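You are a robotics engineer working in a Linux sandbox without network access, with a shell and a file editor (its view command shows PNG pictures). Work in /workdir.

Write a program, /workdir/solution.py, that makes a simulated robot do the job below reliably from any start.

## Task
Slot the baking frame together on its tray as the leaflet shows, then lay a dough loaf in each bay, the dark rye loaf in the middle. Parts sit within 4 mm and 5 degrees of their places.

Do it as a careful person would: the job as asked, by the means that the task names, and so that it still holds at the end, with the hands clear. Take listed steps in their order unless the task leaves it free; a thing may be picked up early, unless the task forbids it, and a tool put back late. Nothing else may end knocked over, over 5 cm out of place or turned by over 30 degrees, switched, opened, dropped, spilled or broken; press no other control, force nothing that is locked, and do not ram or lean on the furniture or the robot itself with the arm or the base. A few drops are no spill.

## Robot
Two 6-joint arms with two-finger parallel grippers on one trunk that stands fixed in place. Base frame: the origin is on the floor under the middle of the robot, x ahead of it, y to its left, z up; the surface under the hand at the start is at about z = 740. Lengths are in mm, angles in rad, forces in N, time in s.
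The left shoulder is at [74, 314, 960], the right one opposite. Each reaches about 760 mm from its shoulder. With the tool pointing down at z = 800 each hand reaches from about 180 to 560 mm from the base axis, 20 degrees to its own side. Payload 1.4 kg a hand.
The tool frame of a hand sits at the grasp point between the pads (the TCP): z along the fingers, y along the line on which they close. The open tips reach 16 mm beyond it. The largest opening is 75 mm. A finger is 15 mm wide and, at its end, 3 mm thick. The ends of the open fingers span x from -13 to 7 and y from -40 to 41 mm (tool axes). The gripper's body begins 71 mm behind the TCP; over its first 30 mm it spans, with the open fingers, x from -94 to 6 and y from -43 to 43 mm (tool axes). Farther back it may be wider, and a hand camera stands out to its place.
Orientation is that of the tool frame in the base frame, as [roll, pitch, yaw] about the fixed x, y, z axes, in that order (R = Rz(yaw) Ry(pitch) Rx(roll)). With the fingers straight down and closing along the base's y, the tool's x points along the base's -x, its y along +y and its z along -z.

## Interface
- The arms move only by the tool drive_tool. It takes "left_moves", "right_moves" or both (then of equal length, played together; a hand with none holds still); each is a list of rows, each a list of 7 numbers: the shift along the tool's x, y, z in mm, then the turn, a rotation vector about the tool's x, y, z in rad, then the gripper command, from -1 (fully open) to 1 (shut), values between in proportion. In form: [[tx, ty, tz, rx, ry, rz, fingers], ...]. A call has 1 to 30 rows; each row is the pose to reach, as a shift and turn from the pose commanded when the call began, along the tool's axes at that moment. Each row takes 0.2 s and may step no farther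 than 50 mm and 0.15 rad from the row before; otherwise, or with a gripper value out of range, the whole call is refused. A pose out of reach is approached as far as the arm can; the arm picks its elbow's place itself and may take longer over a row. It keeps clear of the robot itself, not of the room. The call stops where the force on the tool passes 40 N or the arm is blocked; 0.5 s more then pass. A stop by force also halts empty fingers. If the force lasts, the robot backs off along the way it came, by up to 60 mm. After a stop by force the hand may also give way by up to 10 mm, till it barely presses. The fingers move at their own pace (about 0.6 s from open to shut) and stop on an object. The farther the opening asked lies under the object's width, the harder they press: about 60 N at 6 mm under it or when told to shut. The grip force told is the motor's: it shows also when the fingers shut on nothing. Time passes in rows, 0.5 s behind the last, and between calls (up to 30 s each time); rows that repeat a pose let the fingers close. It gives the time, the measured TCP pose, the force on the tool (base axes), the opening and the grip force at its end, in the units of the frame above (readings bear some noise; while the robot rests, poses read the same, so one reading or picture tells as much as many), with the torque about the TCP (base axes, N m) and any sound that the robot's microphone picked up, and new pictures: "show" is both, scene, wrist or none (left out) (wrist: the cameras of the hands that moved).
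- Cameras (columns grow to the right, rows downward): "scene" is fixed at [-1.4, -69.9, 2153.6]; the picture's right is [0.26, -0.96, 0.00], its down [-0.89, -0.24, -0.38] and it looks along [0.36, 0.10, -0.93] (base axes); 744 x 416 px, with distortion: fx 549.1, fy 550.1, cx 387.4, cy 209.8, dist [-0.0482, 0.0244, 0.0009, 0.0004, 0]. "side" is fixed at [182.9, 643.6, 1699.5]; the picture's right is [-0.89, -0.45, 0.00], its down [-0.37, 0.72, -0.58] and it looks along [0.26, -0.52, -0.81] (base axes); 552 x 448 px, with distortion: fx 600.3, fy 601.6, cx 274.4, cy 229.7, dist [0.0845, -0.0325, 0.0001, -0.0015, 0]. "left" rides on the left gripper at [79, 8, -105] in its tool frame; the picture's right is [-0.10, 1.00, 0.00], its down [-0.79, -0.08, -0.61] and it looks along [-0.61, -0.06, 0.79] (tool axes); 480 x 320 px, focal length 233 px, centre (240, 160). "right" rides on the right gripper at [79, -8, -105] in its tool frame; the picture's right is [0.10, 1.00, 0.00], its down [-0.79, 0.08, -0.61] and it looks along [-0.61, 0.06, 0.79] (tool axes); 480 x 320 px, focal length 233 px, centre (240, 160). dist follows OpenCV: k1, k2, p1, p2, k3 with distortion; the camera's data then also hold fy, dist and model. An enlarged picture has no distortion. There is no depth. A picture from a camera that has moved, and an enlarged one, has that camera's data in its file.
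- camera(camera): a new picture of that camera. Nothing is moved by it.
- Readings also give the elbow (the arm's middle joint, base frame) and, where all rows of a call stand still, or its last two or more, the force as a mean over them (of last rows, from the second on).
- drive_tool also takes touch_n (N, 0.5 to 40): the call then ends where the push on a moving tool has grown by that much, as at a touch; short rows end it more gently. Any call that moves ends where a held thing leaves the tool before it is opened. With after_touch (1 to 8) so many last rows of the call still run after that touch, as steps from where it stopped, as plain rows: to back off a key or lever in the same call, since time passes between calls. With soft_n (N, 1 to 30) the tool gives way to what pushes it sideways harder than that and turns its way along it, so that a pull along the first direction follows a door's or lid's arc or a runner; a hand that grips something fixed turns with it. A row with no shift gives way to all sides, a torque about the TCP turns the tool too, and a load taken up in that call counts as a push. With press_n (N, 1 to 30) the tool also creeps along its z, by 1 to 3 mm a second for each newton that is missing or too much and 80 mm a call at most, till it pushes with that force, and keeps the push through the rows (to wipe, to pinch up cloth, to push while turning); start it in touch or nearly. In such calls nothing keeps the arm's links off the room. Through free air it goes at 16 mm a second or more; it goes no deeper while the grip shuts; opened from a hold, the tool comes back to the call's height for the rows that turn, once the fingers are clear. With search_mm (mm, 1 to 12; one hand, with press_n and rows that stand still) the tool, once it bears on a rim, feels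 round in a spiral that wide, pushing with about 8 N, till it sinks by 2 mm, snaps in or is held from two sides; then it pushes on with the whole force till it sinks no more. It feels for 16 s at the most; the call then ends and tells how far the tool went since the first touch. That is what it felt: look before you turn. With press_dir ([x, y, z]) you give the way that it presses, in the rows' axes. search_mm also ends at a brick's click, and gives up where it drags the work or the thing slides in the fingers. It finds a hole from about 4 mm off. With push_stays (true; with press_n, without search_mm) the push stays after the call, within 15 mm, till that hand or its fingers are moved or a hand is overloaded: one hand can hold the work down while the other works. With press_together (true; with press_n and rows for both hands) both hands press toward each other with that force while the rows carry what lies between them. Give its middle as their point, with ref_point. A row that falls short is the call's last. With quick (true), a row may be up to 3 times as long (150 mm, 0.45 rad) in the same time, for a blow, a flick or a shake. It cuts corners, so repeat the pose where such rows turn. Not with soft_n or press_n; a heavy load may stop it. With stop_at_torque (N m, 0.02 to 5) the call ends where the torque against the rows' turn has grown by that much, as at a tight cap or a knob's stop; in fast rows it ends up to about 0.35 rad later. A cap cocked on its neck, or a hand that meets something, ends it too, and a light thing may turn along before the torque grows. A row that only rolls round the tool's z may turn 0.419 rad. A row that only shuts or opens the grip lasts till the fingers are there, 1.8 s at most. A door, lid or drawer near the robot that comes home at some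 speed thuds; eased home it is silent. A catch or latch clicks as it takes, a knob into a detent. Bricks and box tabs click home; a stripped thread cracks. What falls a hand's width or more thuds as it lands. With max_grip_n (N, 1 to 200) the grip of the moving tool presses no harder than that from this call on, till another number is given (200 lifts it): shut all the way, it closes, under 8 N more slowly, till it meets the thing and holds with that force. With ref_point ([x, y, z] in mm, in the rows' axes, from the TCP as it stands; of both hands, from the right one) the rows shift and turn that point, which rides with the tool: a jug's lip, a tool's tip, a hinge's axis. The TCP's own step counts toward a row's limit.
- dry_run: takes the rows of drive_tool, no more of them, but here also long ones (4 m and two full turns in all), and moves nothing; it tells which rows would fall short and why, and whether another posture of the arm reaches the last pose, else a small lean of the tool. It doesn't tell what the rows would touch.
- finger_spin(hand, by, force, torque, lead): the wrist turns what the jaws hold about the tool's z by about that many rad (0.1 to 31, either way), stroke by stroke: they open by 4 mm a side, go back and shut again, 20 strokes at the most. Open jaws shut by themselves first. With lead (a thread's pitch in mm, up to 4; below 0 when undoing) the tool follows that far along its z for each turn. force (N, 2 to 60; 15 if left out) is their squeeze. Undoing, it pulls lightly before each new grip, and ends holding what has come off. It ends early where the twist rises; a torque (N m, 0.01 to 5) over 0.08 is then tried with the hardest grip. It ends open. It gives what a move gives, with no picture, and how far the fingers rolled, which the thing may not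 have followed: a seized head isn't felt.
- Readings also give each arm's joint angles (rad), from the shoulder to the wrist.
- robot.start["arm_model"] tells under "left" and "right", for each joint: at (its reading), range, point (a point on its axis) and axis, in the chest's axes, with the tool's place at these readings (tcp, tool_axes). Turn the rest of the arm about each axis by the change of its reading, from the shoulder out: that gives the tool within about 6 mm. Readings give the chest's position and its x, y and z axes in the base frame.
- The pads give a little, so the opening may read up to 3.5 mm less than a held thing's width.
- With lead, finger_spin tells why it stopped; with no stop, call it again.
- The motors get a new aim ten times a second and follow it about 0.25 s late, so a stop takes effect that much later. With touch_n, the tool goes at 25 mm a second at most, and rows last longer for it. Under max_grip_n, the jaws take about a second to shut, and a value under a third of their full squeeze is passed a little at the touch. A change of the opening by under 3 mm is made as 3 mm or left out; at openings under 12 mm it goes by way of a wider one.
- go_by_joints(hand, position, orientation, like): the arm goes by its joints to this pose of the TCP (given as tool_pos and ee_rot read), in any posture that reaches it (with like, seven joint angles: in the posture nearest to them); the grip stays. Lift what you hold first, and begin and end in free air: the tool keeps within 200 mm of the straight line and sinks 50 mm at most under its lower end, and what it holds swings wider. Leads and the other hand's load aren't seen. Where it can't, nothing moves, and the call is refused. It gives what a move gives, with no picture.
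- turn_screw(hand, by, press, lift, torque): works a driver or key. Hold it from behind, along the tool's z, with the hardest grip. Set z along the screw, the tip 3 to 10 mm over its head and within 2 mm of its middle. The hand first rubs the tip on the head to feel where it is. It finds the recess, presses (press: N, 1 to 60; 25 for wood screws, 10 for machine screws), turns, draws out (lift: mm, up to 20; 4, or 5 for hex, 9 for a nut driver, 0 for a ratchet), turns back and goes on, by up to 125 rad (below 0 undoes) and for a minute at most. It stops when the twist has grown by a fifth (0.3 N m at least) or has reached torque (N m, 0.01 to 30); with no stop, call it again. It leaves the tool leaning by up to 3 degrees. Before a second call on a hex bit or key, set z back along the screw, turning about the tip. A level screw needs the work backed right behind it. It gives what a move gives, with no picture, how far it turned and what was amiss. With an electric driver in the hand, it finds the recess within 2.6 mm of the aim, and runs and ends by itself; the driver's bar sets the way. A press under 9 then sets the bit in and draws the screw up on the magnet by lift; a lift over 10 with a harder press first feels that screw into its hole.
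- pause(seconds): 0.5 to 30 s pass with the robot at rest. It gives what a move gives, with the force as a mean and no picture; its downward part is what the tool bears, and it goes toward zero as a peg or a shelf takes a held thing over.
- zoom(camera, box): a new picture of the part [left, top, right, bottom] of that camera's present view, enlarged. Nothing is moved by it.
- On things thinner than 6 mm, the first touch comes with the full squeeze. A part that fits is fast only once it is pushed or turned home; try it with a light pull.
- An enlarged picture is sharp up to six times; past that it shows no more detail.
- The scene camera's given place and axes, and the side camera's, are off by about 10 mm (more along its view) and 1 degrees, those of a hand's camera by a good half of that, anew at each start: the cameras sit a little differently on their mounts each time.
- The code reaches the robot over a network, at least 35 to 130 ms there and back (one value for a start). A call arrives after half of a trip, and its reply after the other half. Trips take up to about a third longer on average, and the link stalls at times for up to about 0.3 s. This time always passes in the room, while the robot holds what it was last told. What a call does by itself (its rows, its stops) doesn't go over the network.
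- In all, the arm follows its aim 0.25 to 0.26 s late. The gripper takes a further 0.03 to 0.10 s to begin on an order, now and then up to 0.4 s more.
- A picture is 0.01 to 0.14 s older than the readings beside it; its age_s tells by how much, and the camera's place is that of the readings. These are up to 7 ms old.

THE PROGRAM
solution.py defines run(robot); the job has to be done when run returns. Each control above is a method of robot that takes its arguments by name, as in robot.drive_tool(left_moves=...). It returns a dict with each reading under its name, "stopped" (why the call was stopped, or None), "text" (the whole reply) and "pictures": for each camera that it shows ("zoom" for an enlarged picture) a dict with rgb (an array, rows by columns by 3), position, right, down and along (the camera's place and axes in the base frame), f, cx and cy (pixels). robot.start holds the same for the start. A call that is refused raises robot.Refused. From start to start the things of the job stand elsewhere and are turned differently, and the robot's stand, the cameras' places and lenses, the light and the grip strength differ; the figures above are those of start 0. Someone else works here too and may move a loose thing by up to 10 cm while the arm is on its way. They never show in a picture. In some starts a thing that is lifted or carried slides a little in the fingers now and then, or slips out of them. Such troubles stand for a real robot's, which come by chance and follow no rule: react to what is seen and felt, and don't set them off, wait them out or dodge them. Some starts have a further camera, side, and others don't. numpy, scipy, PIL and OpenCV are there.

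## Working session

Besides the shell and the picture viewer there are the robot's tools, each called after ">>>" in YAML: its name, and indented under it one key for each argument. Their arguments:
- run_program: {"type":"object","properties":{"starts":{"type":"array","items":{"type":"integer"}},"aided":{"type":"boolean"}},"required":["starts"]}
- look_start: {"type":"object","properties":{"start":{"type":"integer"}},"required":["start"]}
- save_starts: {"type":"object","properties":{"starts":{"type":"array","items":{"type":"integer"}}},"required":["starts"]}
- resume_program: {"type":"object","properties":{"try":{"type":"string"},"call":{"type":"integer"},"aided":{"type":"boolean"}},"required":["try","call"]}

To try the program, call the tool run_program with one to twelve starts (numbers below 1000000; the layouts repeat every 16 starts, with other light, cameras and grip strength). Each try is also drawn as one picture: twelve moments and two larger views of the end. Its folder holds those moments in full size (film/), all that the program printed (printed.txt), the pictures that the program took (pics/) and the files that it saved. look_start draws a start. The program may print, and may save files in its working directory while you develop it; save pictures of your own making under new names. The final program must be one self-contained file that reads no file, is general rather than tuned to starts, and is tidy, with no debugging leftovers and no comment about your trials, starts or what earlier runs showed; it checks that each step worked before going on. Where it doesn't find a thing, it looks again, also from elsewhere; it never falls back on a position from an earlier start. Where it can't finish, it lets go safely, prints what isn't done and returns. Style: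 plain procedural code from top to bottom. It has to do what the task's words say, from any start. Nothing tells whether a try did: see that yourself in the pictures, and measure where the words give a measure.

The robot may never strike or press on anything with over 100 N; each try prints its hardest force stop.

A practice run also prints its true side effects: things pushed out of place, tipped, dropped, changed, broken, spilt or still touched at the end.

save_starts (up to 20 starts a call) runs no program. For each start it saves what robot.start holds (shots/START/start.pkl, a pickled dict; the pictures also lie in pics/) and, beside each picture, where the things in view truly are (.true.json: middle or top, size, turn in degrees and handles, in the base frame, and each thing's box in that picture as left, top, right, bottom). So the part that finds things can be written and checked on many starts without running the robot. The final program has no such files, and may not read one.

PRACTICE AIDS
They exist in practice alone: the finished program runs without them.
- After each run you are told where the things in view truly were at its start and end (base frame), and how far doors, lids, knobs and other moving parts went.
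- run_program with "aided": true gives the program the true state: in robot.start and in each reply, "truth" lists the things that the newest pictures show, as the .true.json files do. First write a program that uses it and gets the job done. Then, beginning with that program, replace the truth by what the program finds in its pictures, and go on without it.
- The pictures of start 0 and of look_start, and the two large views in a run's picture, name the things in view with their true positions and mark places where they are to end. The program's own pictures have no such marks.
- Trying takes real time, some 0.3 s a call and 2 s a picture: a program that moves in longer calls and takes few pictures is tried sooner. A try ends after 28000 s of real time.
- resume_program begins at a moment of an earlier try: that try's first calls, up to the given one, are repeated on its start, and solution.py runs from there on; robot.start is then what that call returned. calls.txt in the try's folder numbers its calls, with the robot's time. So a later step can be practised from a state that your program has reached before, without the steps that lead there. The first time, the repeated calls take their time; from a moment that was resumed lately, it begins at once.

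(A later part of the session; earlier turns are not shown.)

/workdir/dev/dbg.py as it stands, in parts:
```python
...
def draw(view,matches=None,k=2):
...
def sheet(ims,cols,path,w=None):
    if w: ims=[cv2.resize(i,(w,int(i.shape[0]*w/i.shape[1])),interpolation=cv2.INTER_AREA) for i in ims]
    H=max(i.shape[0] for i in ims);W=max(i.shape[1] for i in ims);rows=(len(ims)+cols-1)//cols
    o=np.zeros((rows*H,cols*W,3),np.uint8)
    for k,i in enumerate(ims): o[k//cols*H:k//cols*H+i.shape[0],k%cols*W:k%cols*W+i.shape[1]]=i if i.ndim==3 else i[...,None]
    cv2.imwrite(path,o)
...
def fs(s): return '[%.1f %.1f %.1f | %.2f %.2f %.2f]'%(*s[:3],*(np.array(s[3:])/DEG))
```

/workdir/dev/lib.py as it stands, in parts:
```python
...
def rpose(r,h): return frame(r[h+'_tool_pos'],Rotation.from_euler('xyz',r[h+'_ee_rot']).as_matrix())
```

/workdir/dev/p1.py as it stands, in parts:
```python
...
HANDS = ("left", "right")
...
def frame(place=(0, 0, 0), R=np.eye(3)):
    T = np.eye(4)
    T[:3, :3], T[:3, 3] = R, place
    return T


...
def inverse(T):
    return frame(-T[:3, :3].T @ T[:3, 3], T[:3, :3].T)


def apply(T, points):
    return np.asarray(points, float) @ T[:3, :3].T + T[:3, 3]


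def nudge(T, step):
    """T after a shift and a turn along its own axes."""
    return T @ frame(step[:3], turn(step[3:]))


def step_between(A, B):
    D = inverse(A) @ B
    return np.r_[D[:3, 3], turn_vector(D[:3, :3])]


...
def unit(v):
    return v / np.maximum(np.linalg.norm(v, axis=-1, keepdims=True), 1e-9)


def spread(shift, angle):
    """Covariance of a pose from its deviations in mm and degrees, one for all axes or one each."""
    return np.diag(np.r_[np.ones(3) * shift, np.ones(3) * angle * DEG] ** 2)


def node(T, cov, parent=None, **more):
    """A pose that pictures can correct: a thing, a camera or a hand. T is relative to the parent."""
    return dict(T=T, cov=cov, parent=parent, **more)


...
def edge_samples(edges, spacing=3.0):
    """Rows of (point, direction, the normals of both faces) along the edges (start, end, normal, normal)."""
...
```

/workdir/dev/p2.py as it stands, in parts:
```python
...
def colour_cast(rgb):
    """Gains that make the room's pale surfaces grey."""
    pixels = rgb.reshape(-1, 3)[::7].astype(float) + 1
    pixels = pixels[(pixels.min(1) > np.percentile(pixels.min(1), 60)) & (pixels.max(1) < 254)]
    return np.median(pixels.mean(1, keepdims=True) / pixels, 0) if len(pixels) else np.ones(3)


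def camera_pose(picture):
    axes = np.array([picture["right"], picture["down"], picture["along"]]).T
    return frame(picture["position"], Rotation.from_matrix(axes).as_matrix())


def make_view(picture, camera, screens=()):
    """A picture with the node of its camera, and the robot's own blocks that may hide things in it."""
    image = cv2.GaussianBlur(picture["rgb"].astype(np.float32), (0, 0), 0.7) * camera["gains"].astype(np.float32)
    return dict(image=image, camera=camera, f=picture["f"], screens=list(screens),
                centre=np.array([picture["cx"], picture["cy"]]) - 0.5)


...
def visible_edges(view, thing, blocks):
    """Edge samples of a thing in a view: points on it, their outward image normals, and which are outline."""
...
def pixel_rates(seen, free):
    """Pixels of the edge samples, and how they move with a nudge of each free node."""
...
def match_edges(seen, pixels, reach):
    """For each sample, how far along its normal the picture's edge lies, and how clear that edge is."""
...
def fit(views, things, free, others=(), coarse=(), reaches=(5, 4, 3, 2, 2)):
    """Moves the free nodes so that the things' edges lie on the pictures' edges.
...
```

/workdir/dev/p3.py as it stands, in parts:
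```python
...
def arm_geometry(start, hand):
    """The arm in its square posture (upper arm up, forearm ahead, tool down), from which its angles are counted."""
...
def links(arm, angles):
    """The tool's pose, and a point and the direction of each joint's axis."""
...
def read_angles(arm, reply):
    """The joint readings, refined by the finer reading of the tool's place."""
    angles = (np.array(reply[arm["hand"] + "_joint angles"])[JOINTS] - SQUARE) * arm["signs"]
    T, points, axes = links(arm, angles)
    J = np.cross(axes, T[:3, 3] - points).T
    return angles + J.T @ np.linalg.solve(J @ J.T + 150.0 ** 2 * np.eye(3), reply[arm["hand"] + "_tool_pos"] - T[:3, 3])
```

```bash
cd /workdir && cat dev/p2.py dev/p3.py dev/p4.py
```

```text
# ---------------------------------------------------------------- pictures

def colour_cast(rgb):
    """Gains that make the room's pale surfaces grey."""
    pixels = rgb.reshape(-1, 3)[::7].astype(float) + 1
    pixels = pixels[(pixels.min(1) > np.percentile(pixels.min(1), 60)) & (pixels.max(1) < 254)]
    return np.median(pixels.mean(1, keepdims=True) / pixels, 0) if len(pixels) else np.ones(3)


def camera_pose(picture):
    axes = np.array([picture["right"], picture["down"], picture["along"]]).T
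    return frame(picture["position"], Rotation.from_matrix(axes).as_matrix())


def make_view(picture, camera, screens=()):
    """A picture with the node of its camera, and the robot's own blocks that may hide things in it."""
    image = cv2.GaussianBlur(picture["rgb"].astype(np.float32), (0, 0), 0.7) * camera["gains"].astype(np.float32)
    return dict(image=image, camera=camera, f=picture["f"], screens=list(screens),
                centre=np.array([picture["cx"], picture["cy"]]) - 0.5)


def project(view, points):
    P = apply(inverse(placed(view["camera"])), points)
    return P[..., :2] / np.maximum(P[..., 2:], 1.0) * view["f"] + view["centre"], P[..., 2]


def in_picture(view, pixels, margin=4):
    size = np.array(view["image"].shape[1::-1])
    return np.all((pixels >= margin) & (pixels <= size - 1 - margin), -1)


def read_pixels(image, pixels):
    grid = np.ascontiguousarray(pixels.reshape(pixels.shape[0], -1, 2), np.float32)
    values = cv2.remap(image, grid, None, cv2.INTER_LINEAR, borderMode=cv2.BORDER_REPLICATE)
    return values.reshape(pixels.shape[:-1] + image.shape[2:])


def ramp(x, zero, one):
    return np.clip((x - zero) / (one - zero), 0, 1)


def warmth(rgb):
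    return np.log((rgb[..., 0] + 12) / (rgb[..., 2] + 12))


def brightness(rgb):
    return np.log(rgb[..., 0] + rgb[..., 1] + rgb[..., 2] + 30)


def likeness(colour, rgb):
    """Grows by about one from the surroundings to a thing of that colour."""
    if colour == "dark":
        return -brightness(rgb) - 0.5 * ramp(warmth(rgb), 0.15, 0.5)
    return ramp(warmth(rgb), 0.15, 0.5)


def hidden(points, eye, blocks):
    """Which points have one of the blocks between them and the eye."""
    result = np.zeros(len(points), bool)
    rays = eye - points
    for block, normals, offsets in zip(blocks, *faces_of(blocks)):
        middle = block.mean(0)
        near = np.linalg.norm(np.cross(unit(rays), eye - middle), axis=1) < np.linalg.norm(block - middle, axis=1).max()
        which = np.flatnonzero(near & ~result)
        rate = rays[which] @ normals.T + 1e-9
        cut = (offsets - points[which] @ normals.T) / rate
        result[which] = np.where(rate < 0, cut, 0).max(1, initial=0) < np.where(rate > 0, cut, 1).min(1, initial=1)
    return result


def blocks_of(things):
    return [b for thing in things for b in apply(placed(thing), thing["shape"]["blocks"])]


def visible_edges(view, thing, blocks):
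    """Edge samples of a thing in a view: points on it, their outward image normals, and which are outline."""
    T, eye = placed(thing), placed(view["camera"])[:3, 3]
    local_eye = apply(inverse(T), eye)
    shape = thing["shape"]
    points, along, first, second = (shape["edges"] if "edges" in shape else round_outline(shape, local_eye)).swapaxes(0, 1)
    sight = unit(local_eye - points)
    facing = np.stack([np.sum(first * sight, 1), np.sum(second * sight, 1)])
    outline = facing.min(0) < 0.03
    pixels, depth = project(view, apply(T, points))
    keep = (facing.max(0) > 0) & (depth > 25) & in_picture(view, pixels)
    if shape["colour"] != "wood":
        keep &= facing.min(0) <= 0
    else:
        keep &= (facing.min(0) <= 0) | (facing.min(0) > 0.12)
    keep[keep] = ~hidden(apply(T, (points + 0.4 * (first + second) + 1.5 * sight)[keep]), eye, blocks)
    tangent = project(view, apply(T, points + along))[0] - pixels
    normals = unit(tangent[:, ::-1] * (1, -1))
    outward = project(view, apply(T, points + 0.5 * (first + second)))[0] - pixels
    normals *= np.where(np.sum(normals * outward, 1) < 0, -1, 1)[:, None]
    weight = np.minimum(1, np.linalg.norm(tangent, axis=1) / 2)
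    return dict(view=view, thing=thing, points=points[keep], normals=normals[keep], outline=outline[keep],
                weight=weight[keep])


def sightings(views, things, others):
    """The edges of the things in each of the views; the others only hide them."""
    blocks = blocks_of(things + others)
    found = [visible_edges(v, t, np.array(blocks + v["screens"]).reshape(-1, 8, 3)) for v in views for t in things]
    return [s for s in found if len(s["points"]) >= 3]


def pixel_rates(seen, free):
    """Pixels of the edge samples, and how they move with a nudge of each free node."""
    view = seen["view"]
    X = apply(placed(seen["thing"]), seen["points"])
    pixels, depth = project(view, X)
    axes = placed(view["camera"])[:3, :3].T
    rate = (view["f"] * axes[:2] - (pixels - view["centre"])[..., None] * axes[2]) / np.maximum(depth, 1)[:, None, None]
    J = np.zeros((len(X), 2, 6 * len(free)))
    for k, n in enumerate(free):
        sign = any(n is m for m in lineage(seen["thing"])) - any(n is m for m in lineage(view["camera"]))
        if sign:
            T = placed(n)
            J[..., 6 * k:6 * k + 3] = sign * rate @ T[:3, :3]
            J[..., 6 * k + 3:6 * k + 6] = sign * np.cross((X - T[:3, 3])[:, None], rate) @ T[:3, :3]
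    return pixels, J


def match_edges(seen, pixels, reach):
    """For each sample, how far along its normal the picture's edge lies, and how clear that edge is."""
    normals, colour = seen["normals"], seen["thing"]["shape"]["colour"]
    steps = np.arange(-reach - 3, reach + 3.1, 0.5)
    line = pixels[:, None] + normals[:, None] * steps[:, None]
    tangent = (normals[:, ::-1] * (1, -1))[:, None]
    profile = sum(read_pixels(seen["view"]["image"], line + k * tangent) for k in (-1.5, 0, 1.5)) / 3
    slope = np.linalg.norm(profile[:, 6:-4] - profile[:, 4:-6], axis=2) / (profile[:, 5:-5].mean((1, 2))[:, None] + 40)
    like = likeness(colour, profile)
    inside, outside = like[:, 1:-11], like[:, 11:-1]
    gate = ramp(inside - outside, 0.1, 0.4) * seen["outline"][:, None]
    if colour != "dark":
        gate = np.maximum(gate, 0.4 * ramp(np.where(seen["outline"][:, None], inside, np.minimum(inside, outside)), 0.5, 0.8))
    before, here, after = slope[:, :-2], slope[:, 1:-1], slope[:, 2:]
    clear = gate * ramp(here, 0.025, 0.09) * ((here >= before) & (here > after))
    best = np.argmax(clear * np.sqrt(here) * np.exp(-0.7 * (steps[6:-6] / reach) ** 2), 1)
    before, here, after, clear = (a[np.arange(len(best)), best] for a in (before, here, after, clear))
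    return steps[6:-6][best] + 0.25 * np.clip((after - before) / np.maximum(2 * here - before - after, 1e-6), -1, 1), clear


def joint_cov(free):
    cov = np.zeros((6 * len(free), 6 * len(free)))
    for k, n in enumerate(free):
        cov[6 * k:6 * k + 6, 6 * k:6 * k + 6] = n["cov"]
    return cov


def coarse_fit(views, things, others, free, offset):
    """Searches the free nodes' uncertainty for the poses whose outlines best part the colours."""
    rng = np.random.default_rng(0)
    root = np.linalg.cholesky(joint_cov(free))
    terms = []
    for seen in sightings(views, things, others):
        pixels, J = pixel_rates(seen, free)
        pick = np.flatnonzero(seen["outline"])
        pick = pick[::1 + len(pick) // 60]
        if len(pick) and J.any():
            like = likeness(seen["thing"]["shape"]["colour"], seen["view"]["image"]).astype(np.float32)
            weight = seen["weight"][pick] * np.sqrt(seen["outline"].sum() / len(pick))
            terms.append((like, pixels[pick], seen["normals"][pick], J[pick] @ root, weight))
    centre = -np.linalg.solve(root, offset)
    best = np.stack([centre, 0 * centre])
    for count, width, gap in ((3000, 1.3, 6), (1200, 0.5, 5), (900, 0.25, 3.5), (700, 0.12, 2.5), (500, 0.05, 2)):
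        trials = np.vstack([best, best[rng.integers(len(best), size=count)] + width * rng.normal(size=(count, len(root)))])
        score = -0.5 * np.sum((trials - centre) ** 2, 1)
        for like, pixels, normals, J, weight in terms:
            moved = pixels + (trials @ J.reshape(-1, len(root)).T).reshape(len(trials), -1, 2)
            drop = read_pixels(like, moved - gap * normals) - read_pixels(like, moved + gap * normals)
            score += np.clip(drop, -0.3, 0.8) @ weight
        best = trials[np.argsort(-score)[:count // 60]]
    return root @ best[0]


def fit(views, things, free, others=(), coarse=(), reaches=(5, 4, 3, 2, 2)):
    """Moves the free nodes so that the things' edges lie on the pictures' edges.

    Each thing gets "shown" (how much of its outline is in view) and "matched" (the share of it that was found).
    Returns the covariance of the free nodes.
    """
    others, priors = list(others), [n["T"] for n in free]
    for _ in range(2 if coarse else 0):
        offset = np.concatenate([step_between(T, n["T"]) for c in coarse for T, n in zip(priors, free) if n is c])
        for n, step in zip(coarse, coarse_fit(views, things, others, coarse, offset).reshape(-1, 6)):
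            n["T"] = nudge(n["T"], step)
    prior_info = np.linalg.inv(joint_cov(free))
    info = prior_info
    for reach in reaches:
        matches = []
        for seen in sightings(views, things, others):
            pixels = pixel_rates(seen, [])[0]
            shift, clear = match_edges(seen, pixels, reach)
            matches.append((seen, pixels + seen["normals"] * shift[:, None], clear))
        for _ in range(3):
            info = prior_info.copy()
            pull = -prior_info @ np.array([step_between(T, n["T"]) for T, n in zip(priors, free)]).ravel()
            for seen, target, clear in matches:
                pixels, J = pixel_rates(seen, free)
                seen["miss"] = np.sum((target - pixels) * seen["normals"], 1)
                rows = np.einsum("nk,nkd->nd", seen["normals"], J)
                weight = seen["weight"] * clear ** 2 / (1 + (seen["miss"] / (0.35 * reach)) ** 2) ** 1.5
                info += rows.T @ (rows * weight[:, None])
                pull += rows.T @ (weight * seen["miss"])
            for n, step in zip(free, np.linalg.solve(info, pull).reshape(-1, 6)):
                n["T"] = nudge(n["T"], step)
    for thing in things:
        own = [(s["weight"] * s["outline"], (clear > 0.2) & (abs(s["miss"]) < 1.3)) for s, _, clear in matches if s["thing"] is thing]
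        thing["shown"] = sum(w.sum() for w, _ in own)
        thing["matched"] = sum(w @ good for w, good in own) / max(thing["shown"], 1e-6)
    DEBUG(views, matches)  #DEV
    return np.linalg.inv(info)


# ---------------------------------------------------------------- arm kinematics

JOINTS = [0, 1, 3, 4, 5, 6]
SQUARE = np.array([0, 0, 1, 1, 1, 0]) * np.pi / 2
AXES = np.eye(3)[[2, 1, 1, 1, 0, 2]]
DEAD_BAND = np.array([5.0, 21.0, 15.0, 10.0, 12.0, 9.5]) * 1e-3
TOOL_DOWN = np.diag([-1.0, 1.0, -1.0])


def about(axis, point, angle):
    R = turn(axis * angle)
    return frame(point - R @ point, R)


def arm_geometry(start, hand):
    """The arm in its square posture (upper arm up, forearm ahead, tool down), from which its angles are counted."""
    model = start["arm_model"][hand]
    T, points, signs = np.eye(4), [], []
    for j, square, usual in zip(JOINTS, SQUARE, AXES):
        axis, point = unit(np.array(model["axis"][j], float)), np.array(model["point"][j], float)
        points.append(apply(T, point))
        signs.append(np.sign(usual @ T[:3, :3] @ axis))
        T = T @ about(axis, point, square - model["at"][j])
    points, signs = np.array(points), np.array(signs)
    limits = np.sort((np.array(model["range"])[JOINTS] - SQUARE[:, None]) * signs[:, None], 1)
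    chest = frame(start["chest position"], Rotation.from_matrix(np.array(start["chest axes"]).T).as_matrix())
    return dict(hand=hand, points=points, signs=signs, limits=limits, chest=chest,
                square_tool=frame(apply(T, model["tcp"]), TOOL_DOWN))


def links(arm, angles):
    """The tool's pose, and a point and the direction of each joint's axis."""
    T, points, axes = arm["chest"], [], []
    for axis, point, angle in zip(AXES, arm["points"], angles):
        points.append(apply(T, point))
        axes.append(T[:3, :3] @ axis)
        T = T @ about(axis, point, angle)
    return T @ arm["square_tool"], np.array(points), np.array(axes)


def joint_rates(T, points, axes):
    """How the tool shifts and turns, in its own axes, with a turn about each axis."""
    return np.vstack([(np.cross(axes, T[:3, 3] - points) @ T[:3, :3]).T, (axes @ T[:3, :3]).T])


def solve_angles(arm, poses):
    """Joint angles for one or many tool poses, and the room left to a joint's limit or a stretched elbow."""
    T = inverse(arm["chest"]) @ poses
    base, shoulder, elbow, wrist, swivel, roll = arm["points"]
    centre = apply(inverse(arm["square_tool"]), (roll[0], roll[1], swivel[2]))
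    W = T[..., :3, :3] @ centre + T[..., :3, 3] - base
    swing = np.arctan2(W[..., 1], W[..., 0])
    ahead = np.stack([np.cos(swing), np.sin(swing), 0 * swing], -1)
    aside = np.cross(UP, ahead)
    x, y, z = (T[..., :3, k] for k in range(3))
    pitch = np.arctan2(-np.sum(z * ahead, -1), -z[..., 2])
    sway = np.arcsin(np.clip(np.sum(z * aside, -1), -1, 1))
    spin = np.arctan2(-np.sum(x * aside, -1), np.sum(y * aside, -1))
    drop = wrist[2] - swivel[2]
    out = np.hypot(W[..., 0], W[..., 1]) + drop * np.sin(pitch) - (shoulder - base)[0]
    high = W[..., 2] + drop * np.cos(pitch) - (shoulder - base)[2]
    upper, fore = np.linalg.norm(elbow - shoulder), np.linalg.norm(wrist - elbow)
    stretch = (out ** 2 + high ** 2 - upper ** 2 - fore ** 2) / (2 * upper * fore)
    bend = np.arccos(np.clip(stretch, -1, 1))
    lift = np.arctan2(out, high) - np.arctan2(fore * np.sin(bend), upper + fore * np.cos(bend))
    fold = bend - np.arctan2(*(wrist - elbow)[[0, 2]])
    angles = np.stack([swing, lift, fold, pitch - lift - fold, sway, spin], -1)
    room = np.minimum(angles - arm["limits"][:, 0], arm["limits"][:, 1] - angles).min(-1)
    return angles, np.minimum(room, 0.5 * (bend - 0.3) - np.maximum(stretch - 1, 0))


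def read_angles(arm, reply):
    """The joint readings, refined by the finer reading of the tool's place."""
    angles = (np.array(reply[arm["hand"] + "_joint angles"])[JOINTS] - SQUARE) * arm["signs"]
    T, points, axes = links(arm, angles)
    J = np.cross(axes, T[:3, 3] - points).T
    return angles + J.T @ np.linalg.solve(J @ J.T + 150.0 ** 2 * np.eye(3), reply[arm["hand"] + "_tool_pos"] - T[:3, 3])


# ---------------------------------------------------------------- arm motion

def send(world, arm, commands, **options):
    """Drives through a list of joint commands and takes in the readings. Returns the last reply."""
    reply = None
    while commands:
        origin, hand = links(arm, arm["command"])[0], arm["hand"]
        batch, commands = commands[:30], commands[30:]
        rows = [[*step_between(origin, links(arm, c)[0]).tolist(), float(1 - 2 * arm["opening"] / OPEN)] for c in batch]
        reply = world["robot"].drive_tool(**{hand + "_moves": rows}, **options)
        arm["angles"], arm["width"] = read_angles(arm, reply), reply[hand + "_grip_width"]
        arm["command"] = batch[-1]
        if reply["stopped"]:
            arm["command"] = arm["angles"]
            break
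    return reply


def fill_in(arm, commands, pace):
    """Rows from the present command through the given ones, at most pace mm apart."""
    rows, last = [], arm["command"]
    for command in commands:
        step = step_between(links(arm, last)[0], links(arm, command)[0])
        size = max(np.linalg.norm(step[:3]), 320 * np.linalg.norm(step[3:]), 250 * abs(command - last).max())
        count = int(size / pace) + 1
        rows += [last + (command - last) * (k + 1) / count for k in range(count)]
        last = command
    return rows
```

```bash
cd /workdir && cat dev/dbg.py dev/lib.py dev/t2.py; ls runs | tail -30; ls shots | head -50
```

```text
import pickle,sys,time
np.set_printoptions(suppress=True,linewidth=200,precision=2)
LAST={}
def DEBUG(views,matches): LAST['v']=views; LAST['m']=matches
def draw(view,matches=None,k=2):
    im=cv2.resize(np.clip(view['image'],0,255).astype(np.uint8)[:,:,::-1],None,fx=k,fy=k,interpolation=cv2.INTER_CUBIC).copy()
    for s,t,c in (matches if matches is not None else LAST['m']):
        if s['view'] is not view: continue
        p=(pixel_rates(s,[])[0]+.5)*k-.5
        for a,m,cc,o in zip(p,s['miss'],c,s['outline']):
            col=((0,255,0) if o else (255,255,0)) if cc>.2 and abs(m)<1.3 else ((0,0,255) if o else (255,0,255))
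            cv2.circle(im,(int(round(a[0]*16)),int(round(a[1]*16))),12,col,-1,cv2.LINE_AA,4)
    return im
def sheet(ims,cols,path,w=None):
    if w: ims=[cv2.resize(i,(w,int(i.shape[0]*w/i.shape[1])),interpolation=cv2.INTER_AREA) for i in ims]
    H=max(i.shape[0] for i in ims);W=max(i.shape[1] for i in ims);rows=(len(ims)+cols-1)//cols
    o=np.zeros((rows*H,cols*W,3),np.uint8)
    for k,i in enumerate(ims): o[k//cols*H:k//cols*H+i.shape[0],k%cols*W:k%cols*W+i.shape[1]]=i if i.ndim==3 else i[...,None]
    cv2.imwrite(path,o)
def fmt(T): return '(%.1f %.1f %.1f) yaw %.2f tilt %.1f %.1f'%(*T[:3,3],yaw_of(T)/DEG,T[2,0]/DEG,T[2,1]/DEG)
def fs(s): return '[%.1f %.1f %.1f | %.2f %.2f %.2f]'%(*s[:3],*(np.array(s[3:])/DEG))
import glob
for _f in sorted(glob.glob('/workdir/dev/p[0-9].py'))+['/workdir/dev/dbg.py']: exec(compile(open(_f).read(),_f,'exec'))
KIND={'frame baking tray':'tray','long frame side':'long','frame cross board':'cross','rye dough loaf':'rye','white dough loaf':'white','floured loaf board':'plank'}
def rpose(r,h): return frame(r[h+'_tool_pos'],Rotation.from_euler('xyz',r[h+'_ee_rot']).as_matrix())
def tool(p,yaw=0,tilt=0,lean=0):
    return frame(p,turn(UP*yaw*DEG)@TOOL_DOWN@Rotation.from_euler('XY',[lean,-tilt],degrees=True).as_matrix())
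LOG=[]
def zoomat(robot,c,xs,ys,tag):
    p=robot.start['pictures'][c];P=apply(inverse(camera_pose(p)),box(xs,ys,(740,795)));u=P[:,:2]/P[:,2:]*p['f']+(p['cx'],p['cy']);H,W=p['rgb'].shape[:2]
    b=[*np.maximum(u.min(0),0),*np.minimum(u.max(0),(W,H))]
    r=robot.zoom(camera=c,box=[int(x) for x in b]);LOG.append(dict(tag=tag,cam=c,r=r))
def run(robot):
    rng=np.random.default_rng(int(abs(robot.start['pictures']['scene']['position'][0]*10)));world=dict(robot=robot);arms={}
    LOG.append(dict(tag='start',r=robot.start))
    def go(arm,T,tag,op=75,show=True):
        a,room=solve_angles(arm,T)
        if room<0.02: return False
        c=a+DEAD_BAND*np.sign(a-arm['angles']);arm['opening']=op;a0=arm['angles']
        r=send(world,arm,fill_in(arm,[c],40)+[c]*2)
        if r['stopped']: print(r['text'])
        if show:
            r['pictures']=robot.camera(camera=arm['hand'])['pictures'];LOG.append(dict(tag=tag,h=arm['hand'],r=r,dir=np.sign(a-a0)))
        return True
    for h,sg in(('right',-1),('left',1)):
        arm=arms[h]=arm_geometry(robot.start,h);arm['command']=arm['angles']=read_angles(arm,robot.start)
        go(arm,tool([170,sg*540,970],sg*40,0),'park')
    for c in('scene','side'):
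        zoomat(robot,c,(150,760),(-580,540),'all')
        zoomat(robot,c,(200,720),(-250,500),'wood')
        zoomat(robot,c,(130,760),(-560,-130),'loaves')
    tray=robot.start['truth'][0]['centre']
    for h,sg in(('right',-1),('left',1)):
        arm=arms[h]
        print(go(arm,tool([230,sg*350,1010],0,-12),'near'),go(arm,tool([430,sg*300,1030],0,0),'far'),go(arm,tool([400,sg*230,1030],sg*90,0),'across'))
        n=0
        while n<9:
            y=rng.uniform(-110,25)*sg
            n+=go(arm,tool([tray[0]+rng.uniform(-40,130),tray[1]+(rng.uniform(-50,330) if sg>0 else rng.uniform(-150,150)),rng.uniform(870,900)],y,rng.uniform(-5,30),rng.uniform(-8,8)),'work',rng.choice([75,75,40,12]))
        go(arm,tool([330,sg*300,970],0,0),'',show=False);go(arm,tool([170,sg*540,970],sg*40,0),'',show=False)
    pickle.dump(LOG,open('log.pkl','wb'))
002_start1
003_start0
004_start0
005_start0
007_start0
007_start5
008_start1
008_start11
008_start12
008_start18
008_start25
008_start29
008_start3
008_start31
008_start4
008_start5003
008_start6
008_start8
0
1
10
1000
11
12
13
14
15
16
17
18
19
2
20
21
22
23
24
25
26
27
28
29
3
30
31
4
5
5003
6
7
70006
8
9
900009
```

View /workdir/start0/pics/000_scene.png

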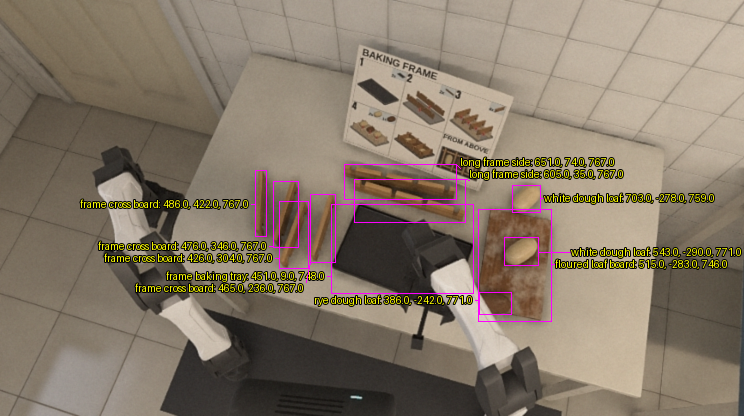

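```bash
cd /workdir && ls runs/008_start4 runs/008_start4/pics | head -80; cat shots/0/pics/*scene.true.json | head -80; ls v | head -50
```

```text
runs/008_start4:
calls.txt
film
film.png
log.pkl
pics
printed.txt
solution.py

runs/008_start4/pics:
000_left.json
000_left.png
000_right.json
000_right.png
000_scene.json
000_scene.png
000_side.json
000_side.png
002_right.json
002_right.png
005_left.json
005_left.png
006_zoom.json
006_zoom.png
007_zoom.json
007_zoom.png
008_zoom.json
008_zoom.png
009_zoom.json
009_zoom.png
010_zoom.json
010_zoom.png
011_zoom.json
011_zoom.png
013_right.json
013_right.png
016_right.json
016_right.png
018_right.json
018_right.png
020_right.json
020_right.png
023_right.json
023_right.png
025_right.json
025_right.png
027_right.json
027_right.png
030_right.json
030_right.png
032_right.json
032_right.png
037_left.json
037_left.png
040_left.json
040_left.png
042_left.json
042_left.png
045_left.json
045_left.png
047_left.json
047_left.png
050_left.json
050_left.png
052_left.json
052_left.png
055_left.json
055_left.png
057_left.json
057_left.png
{"time_s": 0.0, "things": [{"name": "frame baking tray", "centre": [451.0, 9.0, 748.0], "size": [334.0, 197.0, 16.0], "yaw": -95.0, "tilt": 0, "foot_top_z": [740.0, 756.0], "box": [331, 204, 473, 293]}, {"name": "long frame side", "centre": [605.0, 35.0, 767.0], "size": [312.0, 12.0, 55.0], "yaw": -92.0, "tilt": 0, "foot_top_z": [740.0, 795.0], "box": [354, 179, 465, 222]}, {"name": "long frame side", "centre": [651.0, 74.0, 767.0], "size": [312.0, 12.0, 55.0], "yaw": -88.0, "tilt": 0, "foot_top_z": [740.0, 795.0], "box": [344, 164, 456, 199]}, {"name": "frame cross board", "centre": [465.0, 236.0, 767.0], "size": [175.0, 12.0, 55.0], "yaw": 2.0, "tilt": 0, "foot_top_z": [740.0, 795.0], "box": [310, 194, 335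, 262]}, {"name": "frame cross board", "centre": [426.0, 304.0, 767.0], "size": [175.0, 12.0, 55.0], "yaw": 0.0, "tilt": 0, "foot_top_z": [740.0, 795.0], "box": [279, 201, 308, 268]}, {"name": "frame cross board", "centre": [476.0, 346.0, 767.0], "size": [175.0, 12.0, 55.0], "yaw": 4.0, "tilt": 0, "foot_top_z": [740.0, 795.0], "box": [273, 181, 298, 247]}, {"name": "frame cross board", "centre": [486.0, 422.0, 767.0], "size": [175.0, 12.0, 55.0], "yaw": 18.0, "tilt": 0, "foot_top_z": [740.0, 795.0], "box": [255, 170, 266, 236]}, {"name": "rye dough loaf", "centre": [386.0, -242.0, 771.0], "size": [98.0, 52.0, 38.0], "yaw": -83.0, "tilt": 0, "foot_top_z": [752.0, 790.0], "box": [479, 292, 511, 314]}, {"name": "white dough loaf", "centre": [543.0, -290.0, 771.0], "size": [98.0, 52.0, 38.0], "yaw": 139.0, "tilt": 0, "foot_top_z": [752.0, 790.0], "box": [504, 237, 538, 265]}, {"name": "white dough loaf", "centre": [703.0, -278.0, 759.0], "size": [98.0, 52.0, 38.0], "yaw": 150.0, "tilt": 0, "foot_top_z": [740.0, 778.0], "box": [512, 185, 540, 212]}, {"name": "floured loaf board", "centre": [515.0, -283.0, 746.0], "size": [170.0, 280.0, 12.0], "yaw": -86.0, "tilt": 0, "foot_top_z": [740.0, 752.0], "box": [478, 209, 551, 321]}]}a.png
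b.png
c.png
map0.pkl
sc0.png
sc1.png
sc2.png
sc3.png
```

```bash
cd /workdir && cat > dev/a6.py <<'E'
exec(open('dev/lib.py').read())
ims=[]
for s in (4,25,5003):
    L=pickle.load(open(f'runs/008_start{s}/log.pkl','rb'))
    W=[e for e in L if e['tag']=='work']
    for e in W[1::4][:4]:
        im=e['r']['pictures'][e['h']]['rgb'][:,:,::-1].copy()
        cv2.putText(im,'%s %s w%.0f'%(s,e['h'],e['r'][e['h']+'_grip_width']),(5,310),0,.6,(0,255,0),2);ims.append(im)
sheet(ims,4,'v/a.png')
E
python dev/a6.py
```

```text
(no output)
```

View /workdir/v/a.png

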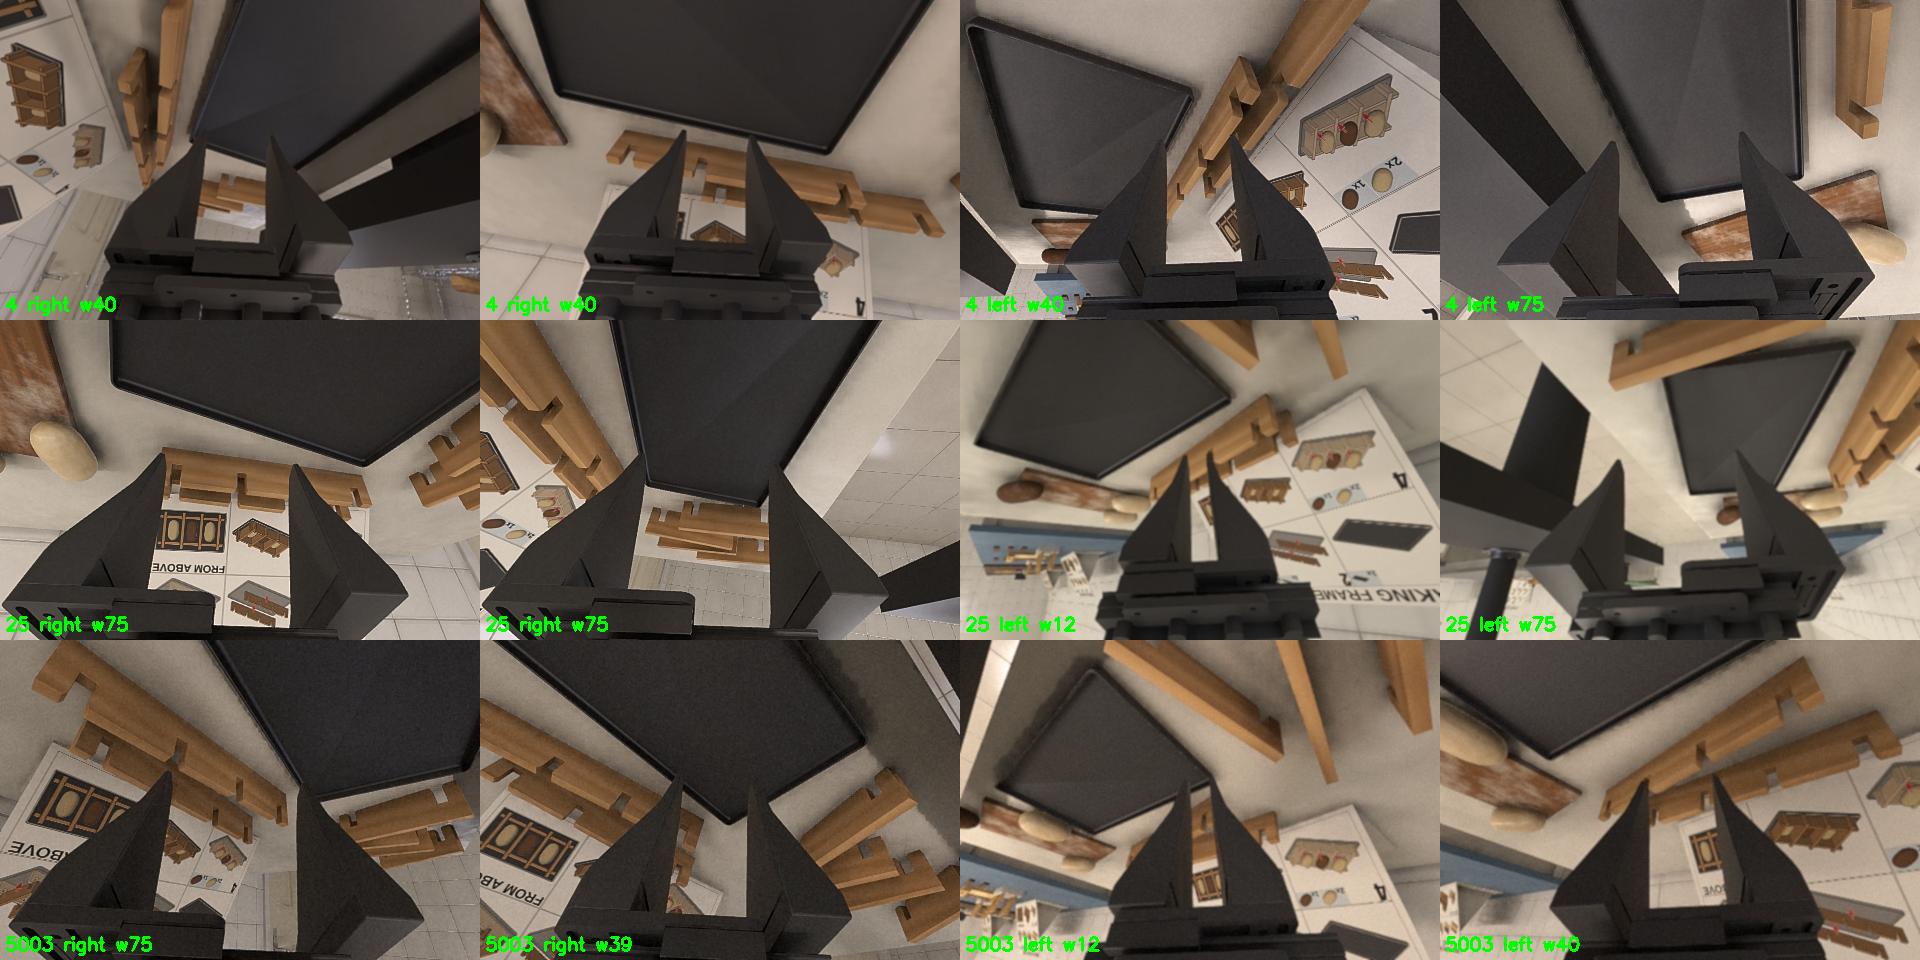

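```bash
cd /workdir && cat > dev/a6.py <<'E'
exec(open('dev/lib.py').read())
import os
S=sorted(int(x) for x in os.listdir('shots'))
ims=[];avg={h:0 for h in HANDS}
for s in S:
    st=pickle.load(open(f'shots/{s}/start.pkl','rb'))
    for h in HANDS:
        p=st['pictures'][h];g=p['rgb'].mean(2);avg[h]=avg[h]+(g<0.45*np.percentile(g,70))/len(S)
        if s in(0,): 
            print(h,np.round(inverse(rpose(st,h))@camera_pose(p),4),p['f'],p['cx'],p['cy'])
            ims.append(cv2.resize(p['rgb'][100:,:,::-1],None,fx=2,fy=2,interpolation=cv2.INTER_CUBIC))
for h in HANDS:
    im=cv2.resize((avg[h][100:]*255).astype(np.uint8),None,fx=2,fy=2);im=cv2.cvtColor(im,cv2.COLOR_GRAY2BGR)
    p=st['pictures'][h];M=inverse(rpose(st,h))@camera_pose(p)
    for sg in(-1,1):
        for P in ([6,37.5,16],[6,40.5,16],[-5,37.5,16],[-50,37.5,-45],[6,44.5,-9],[6,51.5,-29],[6,64.5,-60],[6,37.5,-60],[0,37.5,0]):
            Q=apply(inverse(M),np.array(P)*(1,sg,1));u=Q[:2]/Q[2]*p['f']+(240,60)
            cv2.circle(im,(int(u[0]*2),int(u[1]*2)),2,(0,0,255),-1)
    ims.append(im)
sheet(ims,2,'v/a.png')
print(sorted(set(round(pickle.load(open(f'shots/{s}/start.pkl','rb'))['pictures']['left']['f']) for s in S)))
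E
python dev/a6.py
```

```text
left [[  -0.1    -0.79   -0.61   80.4 ]
 [   1.     -0.08   -0.06    8.05]
 [  -0.     -0.61    0.79 -105.12]
 [   0.      0.      0.      1.  ]] 232.6 240.0 160.0
right [[   0.1    -0.79   -0.61   78.85]
 [   1.      0.08    0.06   -7.94]
 [  -0.     -0.61    0.79 -104.78]
 [   0.      0.      0.      1.  ]] 232.6 240.0 160.0
[233]
```

View /workdir/v/a.png

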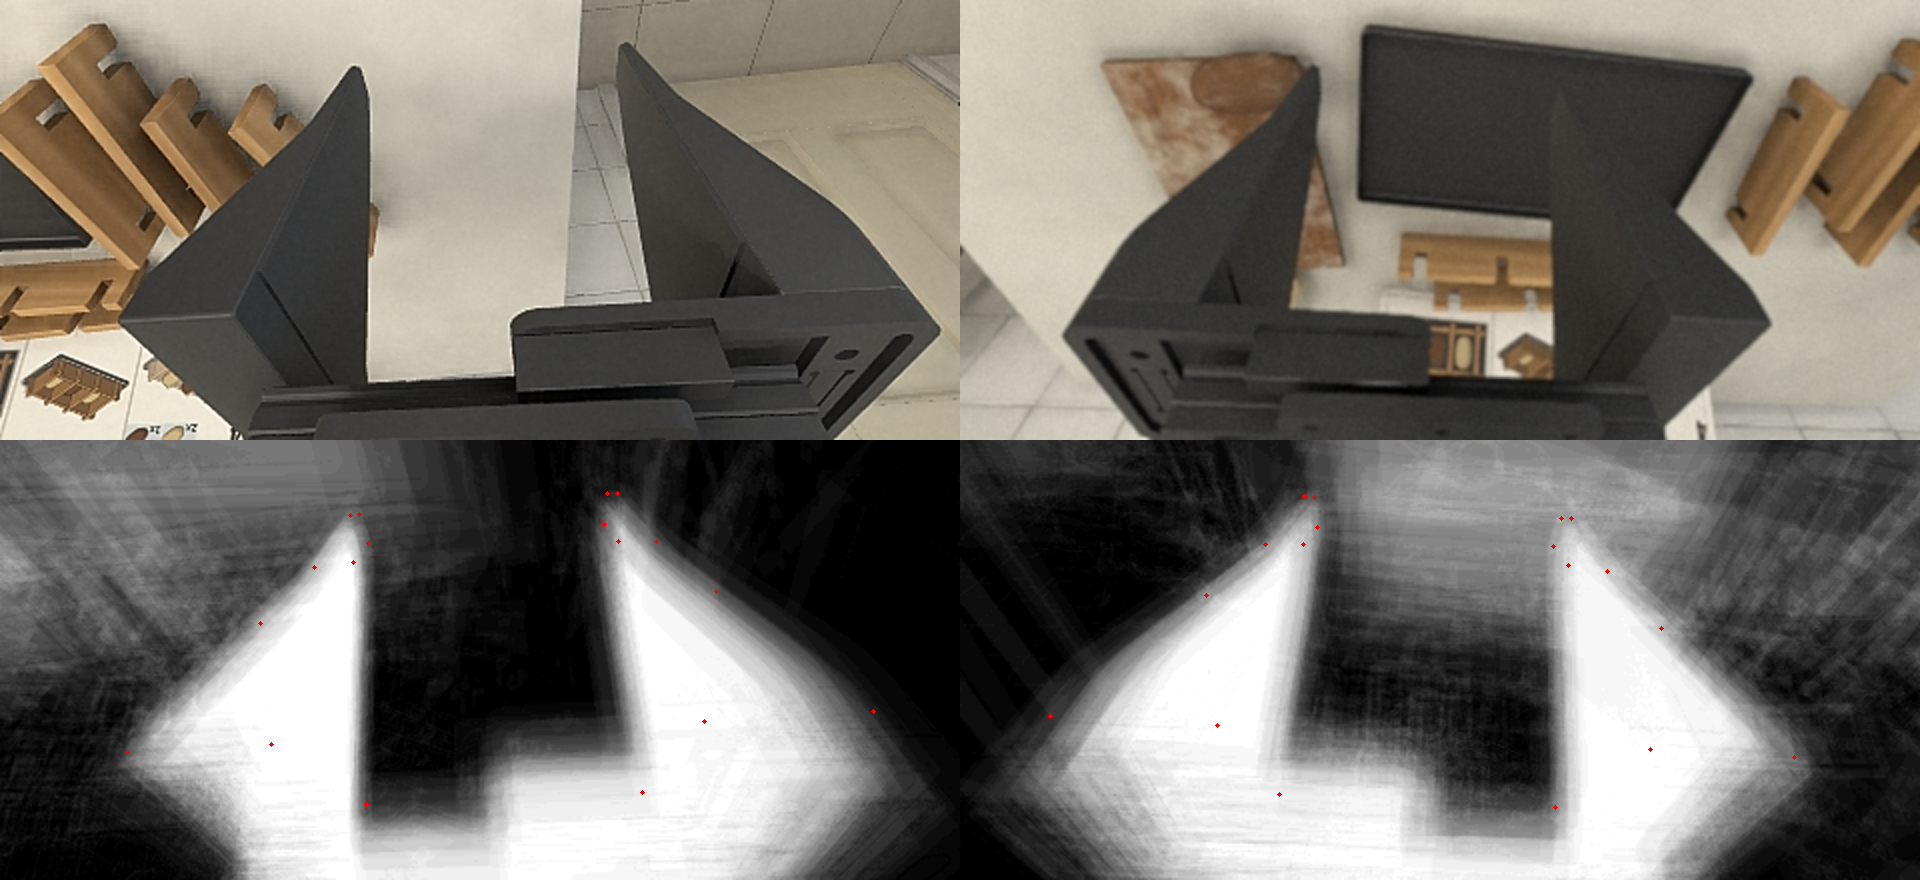

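```bash
cd /workdir && cat > dev/a7.py <<'E'
exec(open('dev/lib.py').read())
import os
# vertices (x, out, z): out measured from the pad face
V=dict(i0=(-46,0,-40),i1=(-6,0,14),t0=(5,.7,16),t1=(5,2.6,16),o1=(6,6,-8),o2=(6,12,-28),o3=(6,20,-48),a4=(6,27,-61),a5=(-14,27,-61),b4=(6,22,-62),b5=(6,22,-68),b6=(-8,22,-68),r0=(4,-8,-61),r1=(4,-30,-61))
V={k:np.array(v,float) for k,v in V.items()};V0={k:v.copy() for k,v in V.items()};N=list(V)
common=['i0','i1','t0','t1','o1','o2','o3']
LINES={-1:[common+['a4','a5']],1:[common+['b4','b5','b6'],['r1','r0']]}
def shape(role,m):
    rows=[];tags=[]
    for line in LINES[role]:
        for a,b in zip(line,line[1:]):
            A,B=V[a]*(1,role*m,1),V[b]*(1,role*m,1);sight=unit(np.array([79,-30*role*m,-105])-A)
            n=unit(np.cross(sight,B-A))*role*m
            e=edge_samples([(A,B,unit(n+sight),unit(n-sight))],2.0);rows+=list(e)
            tags+=[(N.index(a),N.index(b),np.linalg.norm(p[0]-A)/np.linalg.norm(B-A)) for p in e]
    return dict(edges=np.array(rows),blocks=np.zeros((0,8,3)),colour='dark',tags=np.array(tags),sg=role*m)
sets=[]
for s in sorted(int(x) for x in os.listdir('shots')):
    st=pickle.load(open(f'shots/{s}/start.pkl','rb'))
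    for h in HANDS:
        arm=arm_geometry(st,h);p=st['pictures'][h];M=inverse(links(arm,read_angles(arm,st))[0])@camera_pose(p)
        pics=[(p,75.0)]
        if s in(4,25,5003): pics+=[(e['r']['pictures'][h],e['r'][h+'_grip_width']) for e in pickle.load(open(f'runs/008_start{s}/log.pkl','rb')) if e.get('h')==h]
        cam=node(M,spread((4,4,8),.6),gains=colour_cast(p['rgb']))
        sets.append(dict(s=s,h=h,M=M,cam=cam,views=[(make_view(p,cam),w) for p,w in pics]))
def fingers(h,w,SH):
    m=1 if h=='left' else -1
    return [node(frame((0,r*m*w/2,0)),None,shape=SH[r,m]) for r in(-1,1)]
for it,reach in enumerate((8,6,5,4,3,3,2,2)):
    SH={(r,m):shape(r,m) for r in(-1,1) for m in(-1,1)};nv=3*len(N);n=nv+6*len(sets);H=np.zeros((n,n));g=np.zeros(n);res=[]
    for k,S in enumerate(sets):
        if it<2:
            S['cam']['T']=S['M'];fit([S['views'][0][0]],fingers(S['h'],75,SH),[S['cam']],coarse=[S['cam']])
        sl=slice(nv+6*k,nv+6*k+6);P=np.linalg.inv(S['cam']['cov']);H[sl,sl]+=P;g[sl]-=P@step_between(S['M'],S['cam']['T']);S['ok']=[]
        for v,w in S['views']:
            for f in fingers(S['h'],w,SH):
                seen=visible_edges(v,f,np.zeros((0,8,3)));px,J=pixel_rates(seen,[S['cam'],f]);sh,cl=match_edges(seen,px,reach)
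                R=np.einsum('nk,nkd->nd',seen['normals'],J);rows=np.zeros((len(px),n));rows[:,sl]=R[:,:6]
                idx=[np.argmin(np.linalg.norm(f['shape']['edges'][:,0]-p,axis=1)) for p in seen['points']]
                for i,(a,b,t) in enumerate(f['shape']['tags'][idx]):
                    d=R[i,6:9]*(1,f['shape']['sg'],1);rows[i,3*int(a):3*int(a)+3]+=d*(1-t);rows[i,3*int(b):3*int(b)+3]+=d*t
                wt=cl**2/(1+(sh/(.35*reach))**2)**1.5*.3;H+=rows.T@(rows*wt[:,None]);g+=rows.T@(wt*sh);res+=list(sh[cl>.5]);S['ok'].append(np.mean((cl>.2)&(abs(sh)<1.3)))
    for i,k in enumerate(N):
        sd=np.array([3,.05 if k[0]=='i' else 3,3.]);H[3*i:3*i+3,3*i:3*i+3]+=np.diag(1/sd**2);g[3*i:3*i+3]-=(V[k]-V0[k])/sd**2
    d=np.linalg.solve(H,g)
    for i,k in enumerate(N): V[k]+=d[3*i:3*i+3]
    for k,S in enumerate(sets): S['cam']['T']=nudge(S['cam']['T'],d[nv+6*k:nv+6*k+6])
    print(it,np.median(np.abs(res)),len(res))
print({k:tuple(np.round(v,1).tolist()) for k,v in V.items()})
D=np.array([step_between(S['M'],S['cam']['T']) for S in sets]);print(fs(D.mean(0)),fs(D.std(0)),fs(abs(D).max(0)))
print([(S['s'],S['h'][0],np.round(S['ok'][:2],1).tolist()) for S in sets if min(S['ok'][:2])<.5])
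ims=[]
for S in sets[:4]:
    fit([S['views'][0][0]],fingers(S['h'],75,SH),[S['cam']]);ims.append(draw(S['views'][0][0])[200:])
sheet(ims,2,'v/a.png')
E
time python dev/a7.py
```

```text
0 0.6317343264818192 19979
1 0.37754084169864655 20111
2 0.2692919075489044 20095
3 0.22172141075134277 19855
4 0.19436977803707123 20105
5 0.16874448955059052 20505
6 0.15820728242397308 20326
7 0.1573030948638916 20644
{'i0': (-45.3, 0.2, -39.5), 'i1': (-8.3, 0.1, 15.0), 't0': (4.6, 0.0, 15.7), 't1': (5.7, 2.5, 15.4), 'o1': (5.7, 7.4, -11.7), 'o2': (6.0, 13.7, -27.3), 'o3': (6.2, 23.0, -50.0), 'a4': (7.1, 24.7, -61.8), 'a5': (-13.9, 24.3, -62.1), 'b4': (3.8, 24.6, -57.3), 'b5': (3.6, 24.9, -68.8), 'b6': (-7.8, 25.4, -68.5), 'r0': (6.4, -8.0, -63.7), 'r1': (6.5, -30.0, -63.8)}
[0.1 -0.2 0.5 | 0.01 -0.03 -0.04] [3.2 3.7 6.9 | 0.28 0.20 0.30] [9.4 9.9 15.3 | 0.76 0.58 0.90]
[(0, 'r', [0.5, 0.9]), (9, 'r', [0.4, 1.0]), (16, 'r', [0.5, 1.0]), (25, 'l', [0.4, 1.0]), (25, 'r', [0.4, 1.0])]
real	0m13.705s
user	0m24.954s
sys	0m1.151s
```

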